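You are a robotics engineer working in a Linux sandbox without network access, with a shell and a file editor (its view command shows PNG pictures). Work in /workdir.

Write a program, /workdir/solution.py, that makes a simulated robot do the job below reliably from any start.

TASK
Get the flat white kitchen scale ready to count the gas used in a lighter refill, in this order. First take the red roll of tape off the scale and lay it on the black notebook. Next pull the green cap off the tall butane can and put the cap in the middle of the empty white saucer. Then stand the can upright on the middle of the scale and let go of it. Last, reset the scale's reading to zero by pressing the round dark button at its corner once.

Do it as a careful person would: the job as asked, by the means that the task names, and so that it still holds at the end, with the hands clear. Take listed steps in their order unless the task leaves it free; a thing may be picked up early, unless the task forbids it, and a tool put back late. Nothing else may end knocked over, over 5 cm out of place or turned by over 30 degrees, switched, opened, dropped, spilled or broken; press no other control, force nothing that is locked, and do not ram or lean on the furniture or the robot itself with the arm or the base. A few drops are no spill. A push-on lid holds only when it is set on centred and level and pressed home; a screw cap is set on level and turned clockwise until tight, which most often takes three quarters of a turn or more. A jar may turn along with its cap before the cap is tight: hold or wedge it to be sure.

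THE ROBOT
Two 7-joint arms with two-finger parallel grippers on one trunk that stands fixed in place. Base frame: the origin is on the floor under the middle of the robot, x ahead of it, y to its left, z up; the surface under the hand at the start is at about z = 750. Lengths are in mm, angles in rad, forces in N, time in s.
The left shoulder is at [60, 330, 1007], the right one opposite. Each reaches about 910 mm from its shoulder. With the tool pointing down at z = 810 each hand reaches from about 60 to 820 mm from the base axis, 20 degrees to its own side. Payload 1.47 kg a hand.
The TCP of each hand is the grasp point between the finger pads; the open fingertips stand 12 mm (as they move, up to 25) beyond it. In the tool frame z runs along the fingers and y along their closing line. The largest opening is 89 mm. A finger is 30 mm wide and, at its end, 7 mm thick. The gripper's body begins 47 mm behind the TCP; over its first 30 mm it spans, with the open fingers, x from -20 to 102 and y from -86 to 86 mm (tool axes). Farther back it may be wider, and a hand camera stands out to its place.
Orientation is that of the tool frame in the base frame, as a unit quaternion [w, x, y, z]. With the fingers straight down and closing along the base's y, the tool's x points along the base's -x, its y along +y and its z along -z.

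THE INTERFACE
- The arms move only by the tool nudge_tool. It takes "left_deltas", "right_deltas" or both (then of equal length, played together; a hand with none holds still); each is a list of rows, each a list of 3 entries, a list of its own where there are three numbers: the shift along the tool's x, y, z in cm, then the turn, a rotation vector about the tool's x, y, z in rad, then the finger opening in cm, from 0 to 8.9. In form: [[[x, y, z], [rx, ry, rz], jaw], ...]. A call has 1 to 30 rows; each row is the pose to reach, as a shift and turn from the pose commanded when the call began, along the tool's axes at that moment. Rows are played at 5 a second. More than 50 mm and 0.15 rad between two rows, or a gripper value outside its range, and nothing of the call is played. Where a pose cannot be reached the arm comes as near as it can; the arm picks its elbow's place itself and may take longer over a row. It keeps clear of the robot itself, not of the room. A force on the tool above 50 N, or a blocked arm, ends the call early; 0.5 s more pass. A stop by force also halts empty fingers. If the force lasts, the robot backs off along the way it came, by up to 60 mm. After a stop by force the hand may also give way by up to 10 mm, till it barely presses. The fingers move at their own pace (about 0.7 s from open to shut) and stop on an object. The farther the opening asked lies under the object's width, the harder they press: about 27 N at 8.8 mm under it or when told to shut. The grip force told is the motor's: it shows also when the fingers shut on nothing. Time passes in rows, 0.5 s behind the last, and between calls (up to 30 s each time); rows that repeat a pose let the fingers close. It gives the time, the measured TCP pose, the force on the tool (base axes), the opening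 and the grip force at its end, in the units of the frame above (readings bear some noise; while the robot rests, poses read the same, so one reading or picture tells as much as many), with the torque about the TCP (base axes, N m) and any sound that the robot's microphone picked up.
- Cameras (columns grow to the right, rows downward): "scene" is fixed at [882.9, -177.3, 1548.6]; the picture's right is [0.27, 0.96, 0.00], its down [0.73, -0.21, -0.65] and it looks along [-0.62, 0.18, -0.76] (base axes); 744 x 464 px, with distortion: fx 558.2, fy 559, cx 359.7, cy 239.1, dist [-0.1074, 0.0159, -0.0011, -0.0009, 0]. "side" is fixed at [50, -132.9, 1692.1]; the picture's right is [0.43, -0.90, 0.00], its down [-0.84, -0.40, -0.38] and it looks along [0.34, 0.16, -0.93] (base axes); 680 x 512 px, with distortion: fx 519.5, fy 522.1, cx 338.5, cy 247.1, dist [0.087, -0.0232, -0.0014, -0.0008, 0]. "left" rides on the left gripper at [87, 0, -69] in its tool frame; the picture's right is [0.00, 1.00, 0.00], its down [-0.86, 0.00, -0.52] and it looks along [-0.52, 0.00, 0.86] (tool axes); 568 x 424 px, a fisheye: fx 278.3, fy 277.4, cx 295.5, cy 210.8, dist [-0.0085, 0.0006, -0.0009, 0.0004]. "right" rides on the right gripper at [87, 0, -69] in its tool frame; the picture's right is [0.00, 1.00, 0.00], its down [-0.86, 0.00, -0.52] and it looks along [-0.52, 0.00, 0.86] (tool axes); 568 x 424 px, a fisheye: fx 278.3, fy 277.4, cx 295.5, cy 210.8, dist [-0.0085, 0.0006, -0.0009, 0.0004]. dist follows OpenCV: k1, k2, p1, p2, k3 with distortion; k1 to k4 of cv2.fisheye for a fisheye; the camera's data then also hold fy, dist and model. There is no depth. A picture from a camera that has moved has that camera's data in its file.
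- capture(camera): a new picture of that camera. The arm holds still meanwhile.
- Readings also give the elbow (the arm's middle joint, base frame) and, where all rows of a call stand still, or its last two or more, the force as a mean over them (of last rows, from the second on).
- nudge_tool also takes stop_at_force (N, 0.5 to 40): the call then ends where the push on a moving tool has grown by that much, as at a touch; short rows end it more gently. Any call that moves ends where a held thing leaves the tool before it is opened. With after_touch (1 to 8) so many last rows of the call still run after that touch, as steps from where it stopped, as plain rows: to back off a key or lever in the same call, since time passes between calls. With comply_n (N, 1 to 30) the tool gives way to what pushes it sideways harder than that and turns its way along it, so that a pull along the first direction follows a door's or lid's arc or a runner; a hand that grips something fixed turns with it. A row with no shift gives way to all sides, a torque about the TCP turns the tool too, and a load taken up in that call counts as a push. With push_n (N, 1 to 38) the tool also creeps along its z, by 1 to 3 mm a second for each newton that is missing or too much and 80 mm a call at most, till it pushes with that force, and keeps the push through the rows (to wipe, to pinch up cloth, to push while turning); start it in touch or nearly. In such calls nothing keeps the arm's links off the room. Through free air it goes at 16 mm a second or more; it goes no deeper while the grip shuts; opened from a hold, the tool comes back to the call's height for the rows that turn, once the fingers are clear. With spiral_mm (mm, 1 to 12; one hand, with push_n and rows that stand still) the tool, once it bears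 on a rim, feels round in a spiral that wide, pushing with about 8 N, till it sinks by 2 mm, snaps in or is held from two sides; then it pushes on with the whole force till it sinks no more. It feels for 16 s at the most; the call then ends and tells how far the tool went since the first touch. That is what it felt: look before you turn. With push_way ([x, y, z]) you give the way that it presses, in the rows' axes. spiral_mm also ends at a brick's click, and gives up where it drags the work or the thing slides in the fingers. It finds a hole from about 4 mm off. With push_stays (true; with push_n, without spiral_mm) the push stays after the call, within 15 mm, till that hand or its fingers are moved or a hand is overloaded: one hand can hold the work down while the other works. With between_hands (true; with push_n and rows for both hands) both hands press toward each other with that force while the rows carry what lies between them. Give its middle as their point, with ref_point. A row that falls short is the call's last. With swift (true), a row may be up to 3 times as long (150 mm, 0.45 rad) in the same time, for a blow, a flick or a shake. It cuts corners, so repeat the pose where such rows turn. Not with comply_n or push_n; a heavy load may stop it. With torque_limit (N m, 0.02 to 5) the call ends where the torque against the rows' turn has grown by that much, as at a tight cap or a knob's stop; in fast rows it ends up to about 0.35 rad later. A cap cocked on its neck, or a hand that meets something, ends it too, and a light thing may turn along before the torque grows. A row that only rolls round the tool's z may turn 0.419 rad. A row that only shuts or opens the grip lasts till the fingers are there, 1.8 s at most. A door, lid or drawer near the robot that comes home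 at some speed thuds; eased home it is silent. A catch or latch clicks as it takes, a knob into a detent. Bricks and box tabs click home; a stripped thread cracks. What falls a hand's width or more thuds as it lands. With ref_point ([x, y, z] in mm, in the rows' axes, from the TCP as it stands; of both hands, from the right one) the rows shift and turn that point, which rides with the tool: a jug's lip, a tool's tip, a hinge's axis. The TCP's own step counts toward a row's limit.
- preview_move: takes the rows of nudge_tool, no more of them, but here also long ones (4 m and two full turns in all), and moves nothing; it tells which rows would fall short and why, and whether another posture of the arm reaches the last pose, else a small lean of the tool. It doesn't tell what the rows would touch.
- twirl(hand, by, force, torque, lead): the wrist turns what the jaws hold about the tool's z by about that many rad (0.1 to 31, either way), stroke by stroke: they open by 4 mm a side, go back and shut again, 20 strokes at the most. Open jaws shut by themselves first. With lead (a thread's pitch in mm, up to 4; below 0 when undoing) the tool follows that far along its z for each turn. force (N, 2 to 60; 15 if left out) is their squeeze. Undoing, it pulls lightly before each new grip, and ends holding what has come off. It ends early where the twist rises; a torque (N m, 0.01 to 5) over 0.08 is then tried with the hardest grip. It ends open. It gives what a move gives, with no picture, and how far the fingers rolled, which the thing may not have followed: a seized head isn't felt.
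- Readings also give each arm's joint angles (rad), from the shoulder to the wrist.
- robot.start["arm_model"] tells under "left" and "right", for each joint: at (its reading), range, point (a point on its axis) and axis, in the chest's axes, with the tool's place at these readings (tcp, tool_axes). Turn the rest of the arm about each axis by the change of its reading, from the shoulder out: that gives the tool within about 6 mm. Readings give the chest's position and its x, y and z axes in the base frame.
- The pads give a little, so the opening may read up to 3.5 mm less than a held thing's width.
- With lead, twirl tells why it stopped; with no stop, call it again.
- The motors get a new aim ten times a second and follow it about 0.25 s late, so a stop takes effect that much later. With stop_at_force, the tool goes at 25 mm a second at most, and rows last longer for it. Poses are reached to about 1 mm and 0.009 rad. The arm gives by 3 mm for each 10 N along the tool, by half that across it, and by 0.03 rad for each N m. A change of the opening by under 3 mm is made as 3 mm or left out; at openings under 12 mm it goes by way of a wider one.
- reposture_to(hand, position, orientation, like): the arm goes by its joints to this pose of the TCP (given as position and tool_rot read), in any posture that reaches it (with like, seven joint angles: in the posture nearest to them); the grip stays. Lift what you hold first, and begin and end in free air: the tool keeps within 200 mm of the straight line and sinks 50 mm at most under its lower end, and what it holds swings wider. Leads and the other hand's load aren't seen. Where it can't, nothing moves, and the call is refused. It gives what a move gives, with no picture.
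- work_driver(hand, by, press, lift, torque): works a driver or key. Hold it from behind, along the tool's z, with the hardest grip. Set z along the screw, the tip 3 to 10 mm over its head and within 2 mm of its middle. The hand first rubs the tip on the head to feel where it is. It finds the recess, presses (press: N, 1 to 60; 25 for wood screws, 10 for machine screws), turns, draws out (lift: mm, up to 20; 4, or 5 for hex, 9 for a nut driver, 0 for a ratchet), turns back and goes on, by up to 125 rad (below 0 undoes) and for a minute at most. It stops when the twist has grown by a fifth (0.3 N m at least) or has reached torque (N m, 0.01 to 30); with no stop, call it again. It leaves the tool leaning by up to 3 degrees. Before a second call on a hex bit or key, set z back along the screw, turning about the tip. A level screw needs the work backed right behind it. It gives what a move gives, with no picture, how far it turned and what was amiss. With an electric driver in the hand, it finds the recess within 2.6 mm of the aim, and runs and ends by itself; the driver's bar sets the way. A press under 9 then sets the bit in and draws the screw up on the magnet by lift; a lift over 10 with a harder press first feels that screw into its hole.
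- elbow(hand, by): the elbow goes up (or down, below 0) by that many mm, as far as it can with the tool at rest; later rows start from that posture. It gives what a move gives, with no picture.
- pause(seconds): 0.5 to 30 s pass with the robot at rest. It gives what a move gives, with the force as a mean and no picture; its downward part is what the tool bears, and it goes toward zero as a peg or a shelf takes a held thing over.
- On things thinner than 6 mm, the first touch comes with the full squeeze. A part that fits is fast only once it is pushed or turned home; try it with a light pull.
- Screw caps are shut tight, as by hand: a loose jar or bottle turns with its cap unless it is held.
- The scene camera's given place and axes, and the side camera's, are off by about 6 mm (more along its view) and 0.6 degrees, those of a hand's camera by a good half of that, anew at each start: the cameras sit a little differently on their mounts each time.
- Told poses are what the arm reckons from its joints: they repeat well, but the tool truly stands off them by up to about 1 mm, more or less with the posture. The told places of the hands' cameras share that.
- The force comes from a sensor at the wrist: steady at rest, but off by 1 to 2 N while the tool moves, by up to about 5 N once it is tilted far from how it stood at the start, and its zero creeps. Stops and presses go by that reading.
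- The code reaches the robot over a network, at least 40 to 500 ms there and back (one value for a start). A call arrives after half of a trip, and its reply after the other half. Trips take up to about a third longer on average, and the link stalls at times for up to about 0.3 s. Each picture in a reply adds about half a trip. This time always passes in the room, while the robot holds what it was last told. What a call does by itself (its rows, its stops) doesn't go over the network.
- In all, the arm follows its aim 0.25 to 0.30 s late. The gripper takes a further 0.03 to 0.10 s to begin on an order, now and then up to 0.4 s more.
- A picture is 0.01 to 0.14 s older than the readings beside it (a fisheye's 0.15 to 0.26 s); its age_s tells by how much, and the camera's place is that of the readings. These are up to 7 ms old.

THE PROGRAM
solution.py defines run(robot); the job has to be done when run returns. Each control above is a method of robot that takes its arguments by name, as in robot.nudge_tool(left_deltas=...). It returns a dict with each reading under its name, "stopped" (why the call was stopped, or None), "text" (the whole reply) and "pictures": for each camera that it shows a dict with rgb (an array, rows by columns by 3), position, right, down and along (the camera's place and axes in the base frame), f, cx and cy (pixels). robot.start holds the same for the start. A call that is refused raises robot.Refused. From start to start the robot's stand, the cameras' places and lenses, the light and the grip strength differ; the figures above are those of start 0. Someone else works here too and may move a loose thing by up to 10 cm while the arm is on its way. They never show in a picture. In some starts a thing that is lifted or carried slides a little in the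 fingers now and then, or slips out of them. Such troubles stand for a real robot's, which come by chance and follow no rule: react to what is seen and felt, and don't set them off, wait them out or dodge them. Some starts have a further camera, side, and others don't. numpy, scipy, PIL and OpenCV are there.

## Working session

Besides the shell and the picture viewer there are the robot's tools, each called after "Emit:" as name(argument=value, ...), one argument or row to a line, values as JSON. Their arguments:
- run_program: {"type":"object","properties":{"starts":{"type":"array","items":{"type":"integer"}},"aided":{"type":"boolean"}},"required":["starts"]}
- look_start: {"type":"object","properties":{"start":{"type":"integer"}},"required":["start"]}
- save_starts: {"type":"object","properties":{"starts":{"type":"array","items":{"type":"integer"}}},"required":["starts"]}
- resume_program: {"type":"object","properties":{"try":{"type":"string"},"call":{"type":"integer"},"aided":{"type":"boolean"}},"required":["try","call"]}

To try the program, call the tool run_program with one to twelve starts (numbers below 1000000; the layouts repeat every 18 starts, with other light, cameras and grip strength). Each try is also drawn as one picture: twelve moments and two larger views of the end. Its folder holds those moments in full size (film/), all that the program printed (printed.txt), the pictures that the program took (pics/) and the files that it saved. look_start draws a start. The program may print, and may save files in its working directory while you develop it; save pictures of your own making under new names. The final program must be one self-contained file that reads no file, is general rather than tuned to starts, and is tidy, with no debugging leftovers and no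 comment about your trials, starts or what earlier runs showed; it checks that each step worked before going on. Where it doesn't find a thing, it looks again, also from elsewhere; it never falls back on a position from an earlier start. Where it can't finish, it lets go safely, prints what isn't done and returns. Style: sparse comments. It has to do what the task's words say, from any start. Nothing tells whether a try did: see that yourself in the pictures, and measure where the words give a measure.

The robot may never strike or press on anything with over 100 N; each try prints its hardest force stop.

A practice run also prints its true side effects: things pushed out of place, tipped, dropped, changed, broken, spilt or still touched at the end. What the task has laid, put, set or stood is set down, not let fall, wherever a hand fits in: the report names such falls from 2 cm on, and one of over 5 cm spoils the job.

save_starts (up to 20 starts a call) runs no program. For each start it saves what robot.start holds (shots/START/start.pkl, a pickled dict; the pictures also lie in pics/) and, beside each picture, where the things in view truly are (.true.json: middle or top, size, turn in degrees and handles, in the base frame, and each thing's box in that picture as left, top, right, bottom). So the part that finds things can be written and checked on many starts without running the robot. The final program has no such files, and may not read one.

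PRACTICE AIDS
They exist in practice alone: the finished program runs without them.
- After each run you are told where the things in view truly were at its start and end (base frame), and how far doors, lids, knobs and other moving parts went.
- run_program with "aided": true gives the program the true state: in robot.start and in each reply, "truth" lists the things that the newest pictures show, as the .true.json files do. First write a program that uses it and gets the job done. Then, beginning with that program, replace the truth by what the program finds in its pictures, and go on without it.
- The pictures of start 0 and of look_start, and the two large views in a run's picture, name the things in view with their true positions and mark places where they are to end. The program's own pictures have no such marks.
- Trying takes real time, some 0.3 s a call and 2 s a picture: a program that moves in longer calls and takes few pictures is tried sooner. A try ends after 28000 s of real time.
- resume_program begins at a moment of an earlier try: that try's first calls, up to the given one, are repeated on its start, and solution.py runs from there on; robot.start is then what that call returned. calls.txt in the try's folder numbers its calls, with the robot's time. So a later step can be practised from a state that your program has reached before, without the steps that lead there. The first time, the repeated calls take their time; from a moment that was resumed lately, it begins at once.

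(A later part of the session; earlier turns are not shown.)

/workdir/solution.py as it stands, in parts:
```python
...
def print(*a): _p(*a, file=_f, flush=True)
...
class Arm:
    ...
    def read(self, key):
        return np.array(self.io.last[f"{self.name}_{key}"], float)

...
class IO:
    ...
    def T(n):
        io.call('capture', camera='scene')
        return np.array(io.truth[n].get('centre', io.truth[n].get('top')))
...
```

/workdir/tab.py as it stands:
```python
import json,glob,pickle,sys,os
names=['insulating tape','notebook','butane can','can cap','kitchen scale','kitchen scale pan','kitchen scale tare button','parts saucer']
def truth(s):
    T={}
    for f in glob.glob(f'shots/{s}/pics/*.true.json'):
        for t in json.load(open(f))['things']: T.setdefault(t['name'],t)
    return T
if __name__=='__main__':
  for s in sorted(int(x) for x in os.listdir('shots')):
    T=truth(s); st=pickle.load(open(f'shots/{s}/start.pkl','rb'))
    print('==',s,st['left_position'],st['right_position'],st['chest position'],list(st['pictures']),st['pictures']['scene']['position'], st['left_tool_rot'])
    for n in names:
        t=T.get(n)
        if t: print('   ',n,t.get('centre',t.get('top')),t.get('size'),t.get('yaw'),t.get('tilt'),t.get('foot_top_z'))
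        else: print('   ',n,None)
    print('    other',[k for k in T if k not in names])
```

View /workdir/v/a.png

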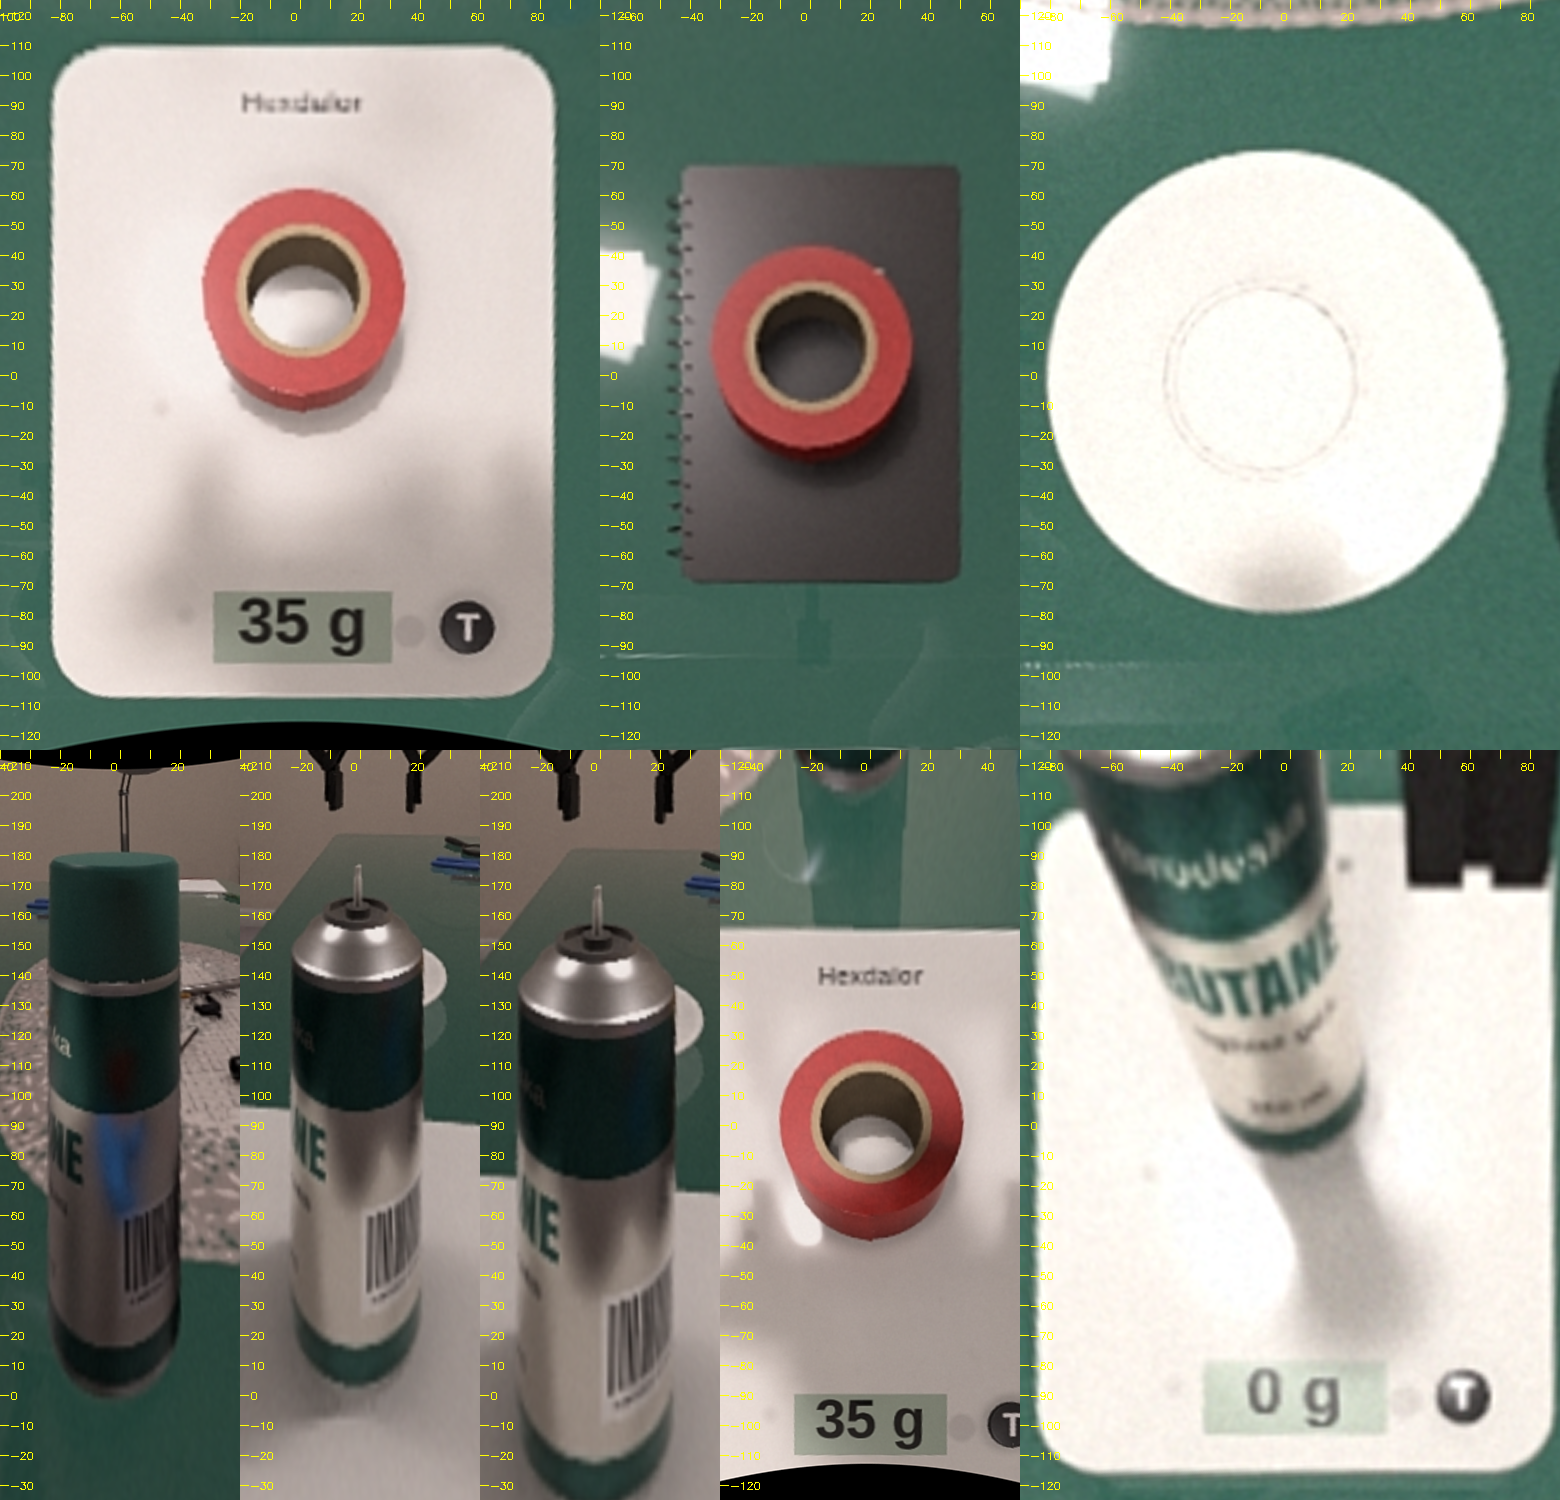

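```bash
cd /workdir; cat > p1_vision.py <<'E'
"""Clear the scale, uncap the butane can, stand it on the scale and tare."""
import cv2
import numpy as np
from scipy.spatial.transform import Rotation

UP = np.array([0.0, 0.0, 1.0])
TABLE = 750.0
WORK_MIDDLE, WORK_SPAN = (530.0, 30.0), (300.0, 570.0)
SCALE_HALF, SCALE_HEIGHT = (110.0, 85.0), 18.0
PAN, DISPLAY, BUTTON = (18.0, 0.0), (-86.0, 0.0), (-86.0, -55.0)
BOOK_HALF, BOOK_HEIGHT = (70.0, 46.5), 13.0
SAUCER_R, SAUCER_HEIGHT, SAUCER_FLOOR = 75.0, 20.0, 6.0
TAPE_R, TAPE_HEIGHT = 31.0, 19.0
CAP_R, CAP_HEIGHT = 27.0, 40.0
CAN_R, CAN_RIM, CAN_HEIGHT = 26.0, 138.0, 180.0


# ---------------------------------------------------------------- seeing

def ramp(value, zero, one):
    return np.clip((value - zero) / (one - zero), 0, 1)


def grid(*axes):
    return np.stack(np.meshgrid(*axes, indexing="ij"), -1).reshape(-1, len(axes))


def place(pose, points):
    """Base-frame positions of points given in the frame of pose = (x, y, z, yaw)."""
    pose, points = np.asarray(pose, float), np.asarray(points, float)
    c, s = np.cos(pose[..., 3]), np.sin(pose[..., 3])
    x, y = points[..., 0], points[..., 1]
    z = points[..., 2] if points.shape[-1] == 3 else 0 * x
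    return np.stack([pose[..., 0] + c * x - s * y, pose[..., 1] + s * x + c * y,
                     pose[..., 2] + z], -1)


def project(pic, points):
    axes = np.array([pic["right"], pic["down"], pic["along"]])
    x, y, z = np.moveaxis((points - pic["position"]) @ axes.T, -1, 0)
    k, r = pic["dist"], np.hypot(x, y) + 1e-9
    angle = np.arctan2(r, z)
    if pic["model"] == "fisheye":
        gain = angle * np.polyval([k[3], k[2], k[1], k[0], 1], angle * angle) / r
        u, v, ahead = x * gain, y * gain, angle < 1.6
    else:
        x, y = x / np.maximum(z, 1), y / np.maximum(z, 1)
        r2 = x * x + y * y
        gain = 1 + k[0] * r2 + k[1] * r2 * r2
        u = x * gain + 2 * k[2] * x * y + k[3] * (r2 + 2 * x * x)
        v = y * gain + 2 * k[3] * x * y + k[2] * (r2 + 2 * y * y)
        ahead = angle < 0.9
    pixels = np.stack([pic["f"] * u + pic["cx"], pic["fy"] * v + pic["cy"]], -1)
    return np.where(ahead[..., None], pixels, -1000).astype(np.float32)


def sample(image, pixels):
    return cv2.remap(image, pixels, None, cv2.INTER_LINEAR)


def log_colour(rgb):
    r, g, b = np.moveaxis(np.log(cv2.GaussianBlur(rgb.astype(np.float32), (0, 0), 1.2) + 4), -1, 0)
    return r - g, b - g, g


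def table_tint(pic):
    """The table's colour in this camera, as the reference for all other colours."""
    spots = grid(np.arange(300.0, 800, 8), np.arange(-450.0, 550, 8), [TABLE])
    pixels = project(pic, spots[None])
    a, b, g = (sample(channel, pixels)[0] for channel in log_colour(pic["rgb"]))
    a, b = a[g > 3.3], b[g > 3.3]
    green = a < np.percentile(a, 15) + 0.12
    return np.median(a[green]), np.median(b[green])


class View:
    """A picture with its colour classes and edge directions."""

    def __init__(self, pic, tint, hidden=()):
        self.pic, self.eye = pic, np.array(pic["position"], float)
        a, b, g = log_colour(pic["rgb"])
        a, b = a - np.float32(tint[0]), b - np.float32(tint[1])
        self.clear = np.ones(g.shape, np.float32)
        if pic["model"] == "fisheye":
            rows, cols = np.indices(g.shape)
            self.clear[np.hypot(cols - pic["cx"], rows - pic["cy"]) > 1.03 * pic["f"]] = 0
        for solid in hidden:
            pixels = project(pic, solid)
            cv2.fillConvexPoly(self.clear, cv2.convexHull(pixels.astype(np.int32)), 0)
        table = (np.abs(a) < 0.15) & (np.abs(b) < 0.1) & (self.clear > 0)
        level = np.median(g[table] if table.sum() > 500 else g)
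        g = g - level
        grey = ramp(a, 0.2, 0.35) * ramp(a, 1.0, 0.85)
        self.colour = {
            "green": ramp(a, 0.35, 0.2) * ramp(np.abs(b), 0.3, 0.2),
            "white": grey * ramp(g, 0.0, 0.3),
            "black": grey * ramp(g, 0.5, 0.2),
            "red": ramp(a, 0.8, 1.05) * ramp(b, -0.35, -0.15),
            "teal": ramp(b - 0.2 * a, 0.01, 0.06) * ramp(a, 0.42, 0.3) * ramp(b, 0.35, 0.22),
        }
        image = pic["rgb"].astype(np.float32) * np.float32(100 / np.exp(level))
        self.edges = [self.edge_map(image, blur) for blur in (1.0, 2.0)]

    @staticmethod
    def edge_map(image, blur):
        image = cv2.GaussianBlur(image, (0, 0), blur)
        gx, gy = (cv2.Sobel(image, cv2.CV_32F, i, 1 - i, scale=blur / 8) for i in (1, 0))
        xx, yy, xy = (cv2.GaussianBlur((p * q).sum(-1), (0, 0), blur)
                      for p, q in ((gx, gx), (gy, gy), (gx, gy)))
        size = int(4 * blur) + 1
        strength = cv2.dilate(xx + yy, np.ones((size, size), np.uint8)) + 6
        return np.dstack([(yy - xx) / strength, -2 * xy / strength])

    def mean(self, values, pixels):
        seen = sample(self.clear, pixels)
        return (values * seen).sum(1) / np.maximum(seen.sum(1), 0.6 * seen.shape[1])

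    def score(self, shape, poses, rough=False):
        """How well the shape at each pose matches the picture's colours and edges, up to 1."""
        lines, patches = shape.model(poses, self.eye)
        colour = 1.0
        for name, wanted, points in patches:
            pixels = project(self.pic, points)
            share = sample(self.colour[name], pixels)
            colour = colour * self.mean(share if wanted else 1 - share, pixels)
        colour = colour ** (2 / len(patches))
        if rough and not shape.faint:
            return colour
        pixels = [project(self.pic, line) for line in lines]
        step = np.hstack([np.gradient(p, axis=1) for p in pixels])
        pixels = np.hstack(pixels)
        turn = 2 * np.arctan2(step[..., 1], step[..., 0])
        edge = sample(self.edges[rough], pixels)
        along = edge[..., 0] * np.cos(turn) + edge[..., 1] * np.sin(turn)
        return 0.7 * self.mean(along, pixels) + 0.3 * colour

    def polish(self, shape, pose, free_z):
        sight = pose[:3] + UP * shape.height - self.eye
        depth = np.append(sight / np.linalg.norm(sight), 0)
        side = np.cross(depth[:3], [0.3, 0.2, 1.0])
        side /= np.linalg.norm(side)
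        ways = [np.append(side, 0), np.append(np.cross(side, depth[:3]), 0), 2 * depth]
        ways = ways if free_z else [[1, 0, 0, 0], [0, 1, 0, 0]]
        ways = np.array(ways + [[0, 0, 0, 0.012]] * (len(shape.yaws) > 1))
        moves = grid(*[np.arange(-2, 3)] * len(ways)) @ ways
        for step in (3, 2, 1, 1, 0.4):
            poses = pose + step * moves
            scores = self.score(shape, poses)
            pose = poses[scores.argmax()]
        return scores.max(), pose

    def fit(self, shape, near=None, span=130.0, heights=(TABLE,), free_z=False):
        """Best (score, pose) of the shape near a place, or anywhere within reach."""
        middle, span = (WORK_MIDDLE, WORK_SPAN) if near is None else (near, (span, span))
        xs, ys = (m + np.arange(-(s // shape.step), s // shape.step + 1) * shape.step
                  for m, s in zip(middle, span))
        poses = grid(xs, ys, heights, shape.yaws)
        scores = np.concatenate([self.score(shape, poses[i:i + 4000], True)
                                 for i in range(0, len(poses), 4000)])
        found = []
        for _ in range(5):
            pose = poses[scores.argmax()]
            found.append(self.polish(shape, pose, free_z))
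            scores[np.linalg.norm(poses - pose, axis=1) < 15] = -1
        return max(found, key=lambda item: item[0])

    def flat(self, pose, middle, half, per_mm=2):
        """Top view of a level rectangle in the frame of pose, and the share of it in sight."""
        xs, ys = (m + np.arange(h, -h, -1 / per_mm) for m, h in zip(middle, half))
        pixels = project(self.pic, place(pose, grid(xs, ys)).reshape(len(xs), len(ys), 3))
        return sample(self.pic["rgb"], pixels).astype(np.float32), sample(self.clear, pixels).mean()


class Plate:
    """A level plate with rounded corners, of one colour, on the green table."""
    faint, step = False, 10.0

    def __init__(self, name, colour, half, corner, height):
        self.name, self.colour, self.height = name, colour, height
        self.yaws = [0.0] if corner == max(half) else np.radians(np.arange(-90, 90, 10))
        self.rim, self.inner, self.outer = (self.outline(half, corner, grow, count)
                                            for grow, count in ((0, 80), (-10, 20), (12, 20)))

    def outline(self, half, corner, grow, count):
        angle = np.radians(np.arange(0.5, 362, 1.0))
        way = np.c_[np.cos(angle), np.sin(angle)]
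        radius = max(corner + grow, 0)
        curve = np.sign(way) * (np.array(half) + grow - radius) + way * radius
        run = np.append(0, np.cumsum(np.linalg.norm(np.diff(curve, axis=0), axis=1)))
        at = np.linspace(0, run[-1], count, endpoint=False)
        return np.c_[np.interp(at, run, curve[:, 0]), np.interp(at, run, curve[:, 1]),
                     np.full(count, self.height)]

    def model(self, poses, eye):
        rim, inner, outer = (place(poses[:, None], p) for p in (self.rim, self.inner, self.outer))
        return [rim], [(self.colour, True, inner), (self.colour, False, outer)]


class Round:
    """An upright round thing, drawn as the camera would see it."""
    faint, step, yaws = True, 5.0, [0.0]

    def __init__(self, name, radius, height, draw):
        self.name, self.radius, self.height, self.draw = name, radius, height, draw

    def model(self, poses, eye):
        sight = eye[:2] - poses[:, :2]
        frame = np.c_[poses[:, :3], np.arctan2(sight[:, 1], sight[:, 0])][:, None]
        limb = np.arccos(np.minimum(self.radius / (np.linalg.norm(sight, axis=1) + 1), 0.9))[:, None]

        def points(r, h, angle):
            angle = angle + 0 * limb
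            return place(frame, np.stack(np.broadcast_arrays(r * np.cos(angle), r * np.sin(angle), h), -1))

        def ring(r, h, n=24):
            return points(r, h, np.linspace(0, 2 * np.pi, n, endpoint=False))

        def front(r, h, n=10):
            return points(r, h, 0.8 * limb * np.linspace(-1, 1, n))

        def back(r, h, n=10):
            return points(r, h, np.pi + (np.pi - limb) * np.linspace(-1, 1, n))

        def sides(r, low, high, n):
            return [points(r, np.linspace(low, high, n), sign * limb) for sign in (-1, 1)]

        return self.draw(ring, front, back, sides)


def draw_tape(ring, front, back, sides):
    r, h = TAPE_R, TAPE_HEIGHT
    around = np.hstack([back(r + 6, h), front(r + 6, 0, 6)])
    return ([ring(r, h, 32), ring(20.5, h), front(r, 0, 12)],
            [("red", True, ring(26, h, 16)), ("red", False, around), ("red", False, ring(12, h, 8))])


def draw_cap(ring, front, back, sides):
    r, h = CAP_R, CAP_HEIGHT
    return ([back(r - 0.5, h - 0.5, 20), front(r, 0, 14)] + sides(r, 5, h - 5, 4),
            [("teal", True, np.hstack([ring(18, h, 8), front(r, h / 2, 6)])),
             ("teal", False, np.hstack([back(r + 7, h), front(r + 7, 0, 6)]))])


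def draw_label(front, sides):
    return ([front(CAN_R, h) for h in (16, 94, 135)] + sides(CAN_R, 10, 130, 12),
            [("green", False, np.hstack([front(CAN_R, h, 5) for h in (25, 45, 88)]))])


def draw_capped_can(ring, front, back, sides):
    lines, patches = draw_label(front, sides)
    cap = np.hstack([ring(18, CAN_HEIGHT, 8), front(CAP_R, CAN_HEIGHT - 15, 6)])
    return (lines + [ring(CAP_R - 0.5, CAN_HEIGHT - 0.5, 28)] + sides(CAP_R, 145, 175, 6),
            patches + [("teal", True, cap)])


def draw_open_can(ring, front, back, sides):
    lines, patches = draw_label(front, sides)
    return (lines + [ring(13, 156, 16)],
            patches + [("green", False, front(21, 146)), ("green", True, front(CAN_R, 104))])


def draw_can_top(ring, front, back, sides):
    return ([ring(13, 156, 24), front(CAN_R, 134, 16), front(CAN_R, CAN_RIM, 16)] + sides(1.5, 160, 170, 5),
            [("green", False, front(21, 146)), ("green", False, ring(8, 156, 8))])


def draw_cap_top(ring, front, back, sides):
    return ([back(CAP_R - 0.5, CAN_HEIGHT - 0.5, 16), front(CAN_R, 134, 10), front(CAN_R, CAN_RIM, 10)]
            + sides(CAP_R, 145, 175, 10),
            [("green", True, ring(18, CAN_HEIGHT, 8)), ("green", True, front(CAP_R, 165))])


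SCALE = Plate("scale", "white", SCALE_HALF, 20.0, SCALE_HEIGHT)
BOOK = Plate("notebook", "black", BOOK_HALF, 4.0, BOOK_HEIGHT)
SAUCER = Plate("saucer", "white", (SAUCER_R, SAUCER_R), SAUCER_R, SAUCER_HEIGHT)
TAPE = Round("tape", TAPE_R, TAPE_HEIGHT, draw_tape)
CAP = Round("cap", CAP_R, CAP_HEIGHT, draw_cap)
CAPPED_CAN = Round("can", CAN_R, CAN_RIM, draw_capped_can)
OPEN_CAN = Round("can", CAN_R, CAN_RIM, draw_open_can)
CAPPED_TOP = Round("can", CAN_R, CAN_RIM, draw_cap_top)
OPEN_TOP = Round("can", CAN_R, CAN_RIM, draw_can_top)


def box(x, y, z):
    return grid(*(np.linspace(low, high, 3) for low, high in (x, y, z)))


def hand_solids(opening):
    """The gripper as boxes of points in the tool frame."""
    gap = opening / 2
    solids = [box((-38, 38), (-55, 55), (-110, -66))]
    for sign in (-1, 1):
        solids.append(box((-16, 16), (sign * gap, sign * (gap + 13)), (-25, tip_reach(opening) + 1)))
        solids.append(box((-19, 19), (sign * (gap + 2), sign * (gap + 42)), (-70, -24)))
    return solids


def tip_reach(opening):
    return np.interp(opening, [0, 30, 60, 89], [24, 23, 19.5, 12])
E
cat > vt.py <<'E'
import pickle,sys,time,numpy as np,cv2
from PIL import Image
exec(open('p1_vision.py').read())
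np.set_printoptions(suppress=True,linewidth=200,precision=2)
def mkview(pic,cam,state,tint,extra=()):
    hid=[]
    if cam in('left','right'):
        R=Rotation.from_quat(np.roll(state[cam+'_tool_rot'],-1)).as_matrix()
        hid=[s@R.T+state[cam+'_position'] for s in hand_solids(state[cam+'_grip_width'])+list(extra)]
    return View(pic,tint,hid)
def draw(v,items):
    im=v.pic['rgb'].copy(); im[v.clear==0]=im[v.clear==0]//2+np.array([60,0,60],np.uint8)
    for sh,pose in items:
        for l in sh.model(pose[None],v.eye)[0]:
            for u in project(v.pic,l)[0]: cv2.circle(im,(int(round(u[0]*4)),int(round(u[1]*4))),4,(255,255,0),-1,cv2.LINE_AA,2)
    return im
def mont(ims,n=4,w=480,fn='v/a.png'):
    ims=[cv2.resize(i,(w,w*424//568),interpolation=cv2.INTER_AREA) for i in ims]
    while len(ims)%n: ims.append(ims[0]*0)
    Image.fromarray(np.vstack([np.hstack(ims[i:i+n]) for i in range(0,len(ims),n)])).save(fn)
def tp(T,n):
    t=T[n]; return np.r_[t['centre'][:2],t['foot_top_z'][0]]
E
cat > t1.py <<'E'
from vt import *
from tab import truth
res={}
for s in range(int(sys.argv[1]),int(sys.argv[2])):
    st=pickle.load(open(f'shots/{s}/start.pkl','rb')); T=truth(s)
    y=T['insulating tape']['centre'][1]
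    for cam in ('right','left','scene'):
        pic=st['pictures'][cam]; v=mkview(pic,cam,st,table_tint(pic))
        for sh,tr,h in ((SCALE,[400,y],750),(BOOK,[380,y-303.5],750),(SAUCER,[410,y+250],750),(TAPE,[418,y],768),(CAPPED_CAN,[619,y+8],750)):
            t=time.time(); sc,p=v.fit(sh,heights=(h,))
            res.setdefault((cam,sh.name),[]).append((s,sc,np.linalg.norm(p[:2]-tr),time.time()-t))
for k,r in res.items():
    r=np.array(r); ok=r[:,2]<25
    print(k,'ok',ok.sum(),'/',len(r),'score',np.percentile(r[ok,1],[0,25,50,100]) if ok.any() else '','err',np.percentile(r[ok,2],[50,100]) if ok.any() else '','t %.1f'%r[:,3].mean(),'bad',[(int(a),round(float(b),2)) for a,b in r[~ok,:2]])
E
time python3 t1.py 0 14
```

```text
('right', 'scale') ok 14 / 14 score [0.77 0.89 0.9  0.96] err [3.96 8.21] t 0.4 bad []
('right', 'notebook') ok 6 / 14 score [0.5  0.52 0.64 0.81] err [2.87 8.41] t 0.4 bad [(0, 0.38), (2, 0.4), (3, 0.39), (5, 0.37), (7, 0.38), (8, 0.38), (9, 0.41), (13, 0.41)]
('right', 'saucer') ok 14 / 14 score [0.62 0.9  0.94 0.96] err [ 5.23 10.82] t 0.0 bad []
('right', 'tape') ok 14 / 14 score [0.74 0.77 0.78 0.81] err [4.02 7.81] t 0.3 bad []
('right', 'can') ok 4 / 14 score [0.29 0.55 0.64 0.66] err [4.94 8.77] t 0.3 bad [(0, 0.26), (2, 0.27), (3, 0.25), (4, 0.23), (5, 0.2), (7, 0.25), (8, 0.19), (9, 0.26), (11, 0.18), (13, 0.26)]
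('left', 'scale') ok 0 / 14 score  err  t 0.4 bad [(0, 0.28), (1, 0.3), (2, 0.37), (3, 0.28), (4, 0.31), (5, 0.35), (6, 0.36), (7, 0.28), (8, 0.3), (9, 0.26), (10, 0.29), (11, 0.29), (12, 0.28), (13, 0.28)]
('left', 'notebook') ok 0 / 14 score  err  t 0.4 bad [(0, 0.38), (1, 0.37), (2, 0.42), (3, 0.36), (4, 0.38), (5, 0.37), (6, 0.38), (7, 0.3), (8, 0.37), (9, 0.36), (10, 0.4), (11, 0.36), (12, 0.41), (13, 0.28)]
('left', 'saucer') ok 14 / 14 score [0.81 0.83 0.86 0.95] err [4.33 8.78] t 0.0 bad []
('left', 'tape') ok 0 / 14 score  err  t 0.3 bad [(0, 0.32), (1, 0.28), (2, 0.29), (3, 0.28), (4, 0.31), (5, 0.28), (6, 0.28), (7, 0.38), (8, 0.28), (9, 0.29), (10, 0.29), (11, 0.33), (12, 0.32), (13, 0.36)]
('left', 'can') ok 0 / 14 score  err  t 0.3 bad [(0, 0.25), (1, 0.19), (2, 0.28), (3, 0.27), (4, 0.28), (5, 0.16), (6, 0.18), (7, 0.18), (8, 0.19), (9, 0.22), (10, 0.23), (11, 0.25), (12, 0.17), (13, 0.42)]
('scene', 'scale') ok 13 / 14 score [0.75 0.88 0.91 0.95] err [ 9.19 16.31] t 0.4 bad [(12, 0.86)]
('scene', 'notebook') ok 12 / 14 score [0.64 0.7  0.74 0.85] err [11.01 22.72] t 0.4 bad [(6, 0.77), (12, 0.83)]
('scene', 'saucer') ok 14 / 14 score [0.81 0.9  0.92 0.95] err [ 9.23 23.46] t 0.0 bad []
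('scene', 'tape') ok 13 / 14 score [0.71 0.77 0.79 0.82] err [ 9.19 15.43] t 0.3 bad [(12, 0.69)]
('scene', 'can') ok 14 / 14 score [0.45 0.55 0.58 0.64] err [10.5  24.94] t 0.3 bad []
real	1m2.898s
user	1m3.990s
sys	0m0.295s
```

```bash
cd /workdir && ls && cat p1_vision.py
```

```text
cam0.py
kin.py
mont.py
p1_vision.py
pics
rm.py
runs
shots
solution.py
start0
t1.py
tab.py
v
vt.py
"""Clear the scale, uncap the butane can, stand it on the scale and tare."""
import cv2
import numpy as np
from scipy.spatial.transform import Rotation

UP = np.array([0.0, 0.0, 1.0])
TABLE = 750.0
WORK_MIDDLE, WORK_SPAN = (530.0, 30.0), (300.0, 570.0)
SCALE_HALF, SCALE_HEIGHT = (110.0, 85.0), 18.0
PAN, DISPLAY, BUTTON = (18.0, 0.0), (-86.0, 0.0), (-86.0, -55.0)
BOOK_HALF, BOOK_HEIGHT = (70.0, 46.5), 13.0
SAUCER_R, SAUCER_HEIGHT, SAUCER_FLOOR = 75.0, 20.0, 6.0
TAPE_R, TAPE_HEIGHT = 31.0, 19.0
CAP_R, CAP_HEIGHT = 27.0, 40.0
CAN_R, CAN_RIM, CAN_HEIGHT = 26.0, 138.0, 180.0


# ---------------------------------------------------------------- seeing

def ramp(value, zero, one):
    return np.clip((value - zero) / (one - zero), 0, 1)


def grid(*axes):
    return np.stack(np.meshgrid(*axes, indexing="ij"), -1).reshape(-1, len(axes))


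def place(pose, points):
    """Base-frame positions of points given in the frame of pose = (x, y, z, yaw)."""
    pose, points = np.asarray(pose, float), np.asarray(points, float)
    c, s = np.cos(pose[..., 3]), np.sin(pose[..., 3])
    x, y = points[..., 0], points[..., 1]
    z = points[..., 2] if points.shape[-1] == 3 else 0 * x
    return np.stack([pose[..., 0] + c * x - s * y, pose[..., 1] + s * x + c * y,
                     pose[..., 2] + z], -1)


def project(pic, points):
    axes = np.array([pic["right"], pic["down"], pic["along"]])
    x, y, z = np.moveaxis((points - pic["position"]) @ axes.T, -1, 0)
    k, r = pic["dist"], np.hypot(x, y) + 1e-9
    angle = np.arctan2(r, z)
    if pic["model"] == "fisheye":
        gain = angle * np.polyval([k[3], k[2], k[1], k[0], 1], angle * angle) / r
        u, v, ahead = x * gain, y * gain, angle < 1.6
    else:
        x, y = x / np.maximum(z, 1), y / np.maximum(z, 1)
        r2 = x * x + y * y
        gain = 1 + k[0] * r2 + k[1] * r2 * r2
        u = x * gain + 2 * k[2] * x * y + k[3] * (r2 + 2 * x * x)
        v = y * gain + 2 * k[3] * x * y + k[2] * (r2 + 2 * y * y)
        ahead = angle < 0.9
    pixels = np.stack([pic["f"] * u + pic["cx"], pic["fy"] * v + pic["cy"]], -1)
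    return np.where(ahead[..., None], pixels, -1000).astype(np.float32)


def sample(image, pixels):
    return cv2.remap(image, pixels, None, cv2.INTER_LINEAR)


def log_colour(rgb):
    r, g, b = np.moveaxis(np.log(cv2.GaussianBlur(rgb.astype(np.float32), (0, 0), 1.2) + 4), -1, 0)
    return r - g, b - g, g


def table_tint(pic):
    """The table's colour in this camera, as the reference for all other colours."""
    spots = grid(np.arange(300.0, 800, 8), np.arange(-450.0, 550, 8), [TABLE])
    pixels = project(pic, spots[None])
    a, b, g = (sample(channel, pixels)[0] for channel in log_colour(pic["rgb"]))
    a, b = a[g > 3.3], b[g > 3.3]
    green = a < np.percentile(a, 15) + 0.12
    return np.median(a[green]), np.median(b[green])


class View:
    """A picture with its colour classes and edge directions."""

    def __init__(self, pic, tint, hidden=()):
        self.pic, self.eye = pic, np.array(pic["position"], float)
        a, b, g = log_colour(pic["rgb"])
        a, b = a - np.float32(tint[0]), b - np.float32(tint[1])
        self.clear = np.ones(g.shape, np.float32)
        if pic["model"] == "fisheye":
            rows, cols = np.indices(g.shape)
            self.clear[np.hypot(cols - pic["cx"], rows - pic["cy"]) > 1.03 * pic["f"]] = 0
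        for solid in hidden:
            pixels = project(pic, solid)
            cv2.fillConvexPoly(self.clear, cv2.convexHull(pixels.astype(np.int32)), 0)
        table = (np.abs(a) < 0.15) & (np.abs(b) < 0.1) & (self.clear > 0)
        level = np.median(g[table] if table.sum() > 500 else g)
        g = g - level
        grey = ramp(a, 0.2, 0.35) * ramp(a, 1.0, 0.85)
        self.colour = {
            "green": ramp(a, 0.35, 0.2) * ramp(np.abs(b), 0.3, 0.2),
            "white": grey * ramp(g, 0.0, 0.3),
            "black": grey * ramp(g, 0.5, 0.2),
            "red": ramp(a, 0.8, 1.05) * ramp(b, -0.35, -0.15),
            "teal": ramp(b - 0.2 * a, 0.01, 0.06) * ramp(a, 0.42, 0.3) * ramp(b, 0.35, 0.22),
        }
        image = pic["rgb"].astype(np.float32) * np.float32(100 / np.exp(level))
        self.edges = [self.edge_map(image, blur) for blur in (1.0, 2.0)]

    @staticmethod
    def edge_map(image, blur):
        image = cv2.GaussianBlur(image, (0, 0), blur)
        gx, gy = (cv2.Sobel(image, cv2.CV_32F, i, 1 - i, scale=blur / 8) for i in (1, 0))
        xx, yy, xy = (cv2.GaussianBlur((p * q).sum(-1), (0, 0), blur)
                      for p, q in ((gx, gx), (gy, gy), (gx, gy)))
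        size = int(4 * blur) + 1
        strength = cv2.dilate(xx + yy, np.ones((size, size), np.uint8)) + 6
        return np.dstack([(yy - xx) / strength, -2 * xy / strength])

    def mean(self, values, pixels):
        seen = sample(self.clear, pixels)
        return (values * seen).sum(1) / np.maximum(seen.sum(1), 0.6 * seen.shape[1])

    def score(self, shape, poses, rough=False):
        """How well the shape at each pose matches the picture's colours and edges, up to 1."""
        lines, patches = shape.model(poses, self.eye)
        colour = 1.0
        for name, wanted, points in patches:
            pixels = project(self.pic, points)
            share = sample(self.colour[name], pixels)
            colour = colour * self.mean(share if wanted else 1 - share, pixels)
        colour = colour ** (2 / len(patches))
        if rough and not shape.faint:
            return colour
        pixels = [project(self.pic, line) for line in lines]
        step = np.hstack([np.gradient(p, axis=1) for p in pixels])
        pixels = np.hstack(pixels)
        turn = 2 * np.arctan2(step[..., 1], step[..., 0])
        edge = sample(self.edges[rough], pixels)
        along = edge[..., 0] * np.cos(turn) + edge[..., 1] * np.sin(turn)
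        return 0.7 * self.mean(along, pixels) + 0.3 * colour

    def polish(self, shape, pose, free_z):
        sight = pose[:3] + UP * shape.height - self.eye
        depth = np.append(sight / np.linalg.norm(sight), 0)
        side = np.cross(depth[:3], [0.3, 0.2, 1.0])
        side /= np.linalg.norm(side)
        ways = [np.append(side, 0), np.append(np.cross(side, depth[:3]), 0), 2 * depth]
        ways = ways if free_z else [[1, 0, 0, 0], [0, 1, 0, 0]]
        ways = np.array(ways + [[0, 0, 0, 0.012]] * (len(shape.yaws) > 1))
        moves = grid(*[np.arange(-2, 3)] * len(ways)) @ ways
        for step in (3, 2, 1, 1, 0.4):
            poses = pose + step * moves
            scores = self.score(shape, poses)
            pose = poses[scores.argmax()]
        return scores.max(), pose

    def fit(self, shape, near=None, span=130.0, heights=(TABLE,), free_z=False):
        """Best (score, pose) of the shape near a place, or anywhere within reach."""
        middle, span = (WORK_MIDDLE, WORK_SPAN) if near is None else (near, (span, span))
        xs, ys = (m + np.arange(-(s // shape.step), s // shape.step + 1) * shape.step
                  for m, s in zip(middle, span))
        poses = grid(xs, ys, heights, shape.yaws)
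        scores = np.concatenate([self.score(shape, poses[i:i + 4000], True)
                                 for i in range(0, len(poses), 4000)])
        found = []
        for _ in range(5):
            pose = poses[scores.argmax()]
            found.append(self.polish(shape, pose, free_z))
            scores[np.linalg.norm(poses - pose, axis=1) < 15] = -1
        return max(found, key=lambda item: item[0])

    def flat(self, pose, middle, half, per_mm=2):
        """Top view of a level rectangle in the frame of pose, and the share of it in sight."""
        xs, ys = (m + np.arange(h, -h, -1 / per_mm) for m, h in zip(middle, half))
        pixels = project(self.pic, place(pose, grid(xs, ys)).reshape(len(xs), len(ys), 3))
        return sample(self.pic["rgb"], pixels).astype(np.float32), sample(self.clear, pixels).mean()


class Plate:
    """A level plate with rounded corners, of one colour, on the green table."""
    faint, step = False, 10.0

    def __init__(self, name, colour, half, corner, height):
        self.name, self.colour, self.height = name, colour, height
        self.yaws = [0.0] if corner == max(half) else np.radians(np.arange(-90, 90, 10))
        self.rim, self.inner, self.outer = (self.outline(half, corner, grow, count)
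                                            for grow, count in ((0, 80), (-10, 20), (12, 20)))

    def outline(self, half, corner, grow, count):
        angle = np.radians(np.arange(0.5, 362, 1.0))
        way = np.c_[np.cos(angle), np.sin(angle)]
        radius = max(corner + grow, 0)
        curve = np.sign(way) * (np.array(half) + grow - radius) + way * radius
        run = np.append(0, np.cumsum(np.linalg.norm(np.diff(curve, axis=0), axis=1)))
        at = np.linspace(0, run[-1], count, endpoint=False)
        return np.c_[np.interp(at, run, curve[:, 0]), np.interp(at, run, curve[:, 1]),
                     np.full(count, self.height)]

    def model(self, poses, eye):
        rim, inner, outer = (place(poses[:, None], p) for p in (self.rim, self.inner, self.outer))
        return [rim], [(self.colour, True, inner), (self.colour, False, outer)]


class Round:
    """An upright round thing, drawn as the camera would see it."""
    faint, step, yaws = True, 5.0, [0.0]

    def __init__(self, name, radius, height, draw):
        self.name, self.radius, self.height, self.draw = name, radius, height, draw

    def model(self, poses, eye):
        sight = eye[:2] - poses[:, :2]
        frame = np.c_[poses[:, :3], np.arctan2(sight[:, 1], sight[:, 0])][:, None]
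        limb = np.arccos(np.minimum(self.radius / (np.linalg.norm(sight, axis=1) + 1), 0.9))[:, None]

        def points(r, h, angle):
            angle = angle + 0 * limb
            return place(frame, np.stack(np.broadcast_arrays(r * np.cos(angle), r * np.sin(angle), h), -1))

        def ring(r, h, n=24):
            return points(r, h, np.linspace(0, 2 * np.pi, n, endpoint=False))

        def front(r, h, n=10):
            return points(r, h, 0.8 * limb * np.linspace(-1, 1, n))

        def back(r, h, n=10):
            return points(r, h, np.pi + (np.pi - limb) * np.linspace(-1, 1, n))

        def sides(r, low, high, n):
            return [points(r, np.linspace(low, high, n), sign * limb) for sign in (-1, 1)]

        return self.draw(ring, front, back, sides)


def draw_tape(ring, front, back, sides):
    r, h = TAPE_R, TAPE_HEIGHT
    around = np.hstack([back(r + 6, h), front(r + 6, 0, 6)])
    return ([ring(r, h, 32), ring(20.5, h), front(r, 0, 12)],
            [("red", True, ring(26, h, 16)), ("red", False, around), ("red", False, ring(12, h, 8))])


def draw_cap(ring, front, back, sides):
    r, h = CAP_R, CAP_HEIGHT
    return ([back(r - 0.5, h - 0.5, 20), front(r, 0, 14)] + sides(r, 5, h - 5, 4),
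            [("teal", True, np.hstack([ring(18, h, 8), front(r, h / 2, 6)])),
             ("teal", False, np.hstack([back(r + 7, h), front(r + 7, 0, 6)]))])


def draw_label(front, sides):
    return ([front(CAN_R, h) for h in (16, 94, 135)] + sides(CAN_R, 10, 130, 12),
            [("green", False, np.hstack([front(CAN_R, h, 5) for h in (25, 45, 88)]))])


def draw_capped_can(ring, front, back, sides):
    lines, patches = draw_label(front, sides)
    cap = np.hstack([ring(18, CAN_HEIGHT, 8), front(CAP_R, CAN_HEIGHT - 15, 6)])
    return (lines + [ring(CAP_R - 0.5, CAN_HEIGHT - 0.5, 28)] + sides(CAP_R, 145, 175, 6),
            patches + [("teal", True, cap)])


def draw_open_can(ring, front, back, sides):
    lines, patches = draw_label(front, sides)
    return (lines + [ring(13, 156, 16)],
            patches + [("green", False, front(21, 146)), ("green", True, front(CAN_R, 104))])


def draw_can_top(ring, front, back, sides):
    return ([ring(13, 156, 24), front(CAN_R, 134, 16), front(CAN_R, CAN_RIM, 16)] + sides(1.5, 160, 170, 5),
            [("green", False, front(21, 146)), ("green", False, ring(8, 156, 8))])


def draw_cap_top(ring, front, back, sides):
    return ([back(CAP_R - 0.5, CAN_HEIGHT - 0.5, 16), front(CAN_R, 134, 10), front(CAN_R, CAN_RIM, 10)]
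            + sides(CAP_R, 145, 175, 10),
            [("green", True, ring(18, CAN_HEIGHT, 8)), ("green", True, front(CAP_R, 165))])


SCALE = Plate("scale", "white", SCALE_HALF, 20.0, SCALE_HEIGHT)
BOOK = Plate("notebook", "black", BOOK_HALF, 4.0, BOOK_HEIGHT)
SAUCER = Plate("saucer", "white", (SAUCER_R, SAUCER_R), SAUCER_R, SAUCER_HEIGHT)
TAPE = Round("tape", TAPE_R, TAPE_HEIGHT, draw_tape)
CAP = Round("cap", CAP_R, CAP_HEIGHT, draw_cap)
CAPPED_CAN = Round("can", CAN_R, CAN_RIM, draw_capped_can)
OPEN_CAN = Round("can", CAN_R, CAN_RIM, draw_open_can)
CAPPED_TOP = Round("can", CAN_R, CAN_RIM, draw_cap_top)
OPEN_TOP = Round("can", CAN_R, CAN_RIM, draw_can_top)


def box(x, y, z):
    return grid(*(np.linspace(low, high, 3) for low, high in (x, y, z)))


def hand_solids(opening):
    """The gripper as boxes of points in the tool frame."""
    gap = opening / 2
    solids = [box((-38, 38), (-55, 55), (-110, -66))]
    for sign in (-1, 1):
        solids.append(box((-16, 16), (sign * gap, sign * (gap + 13)), (-25, tip_reach(opening) + 1)))
        solids.append(box((-19, 19), (sign * (gap + 2), sign * (gap + 42)), (-70, -24)))
    return solids


def tip_reach(opening):
    return np.interp(opening, [0, 30, 60, 89], [24, 23, 19.5, 12])
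```

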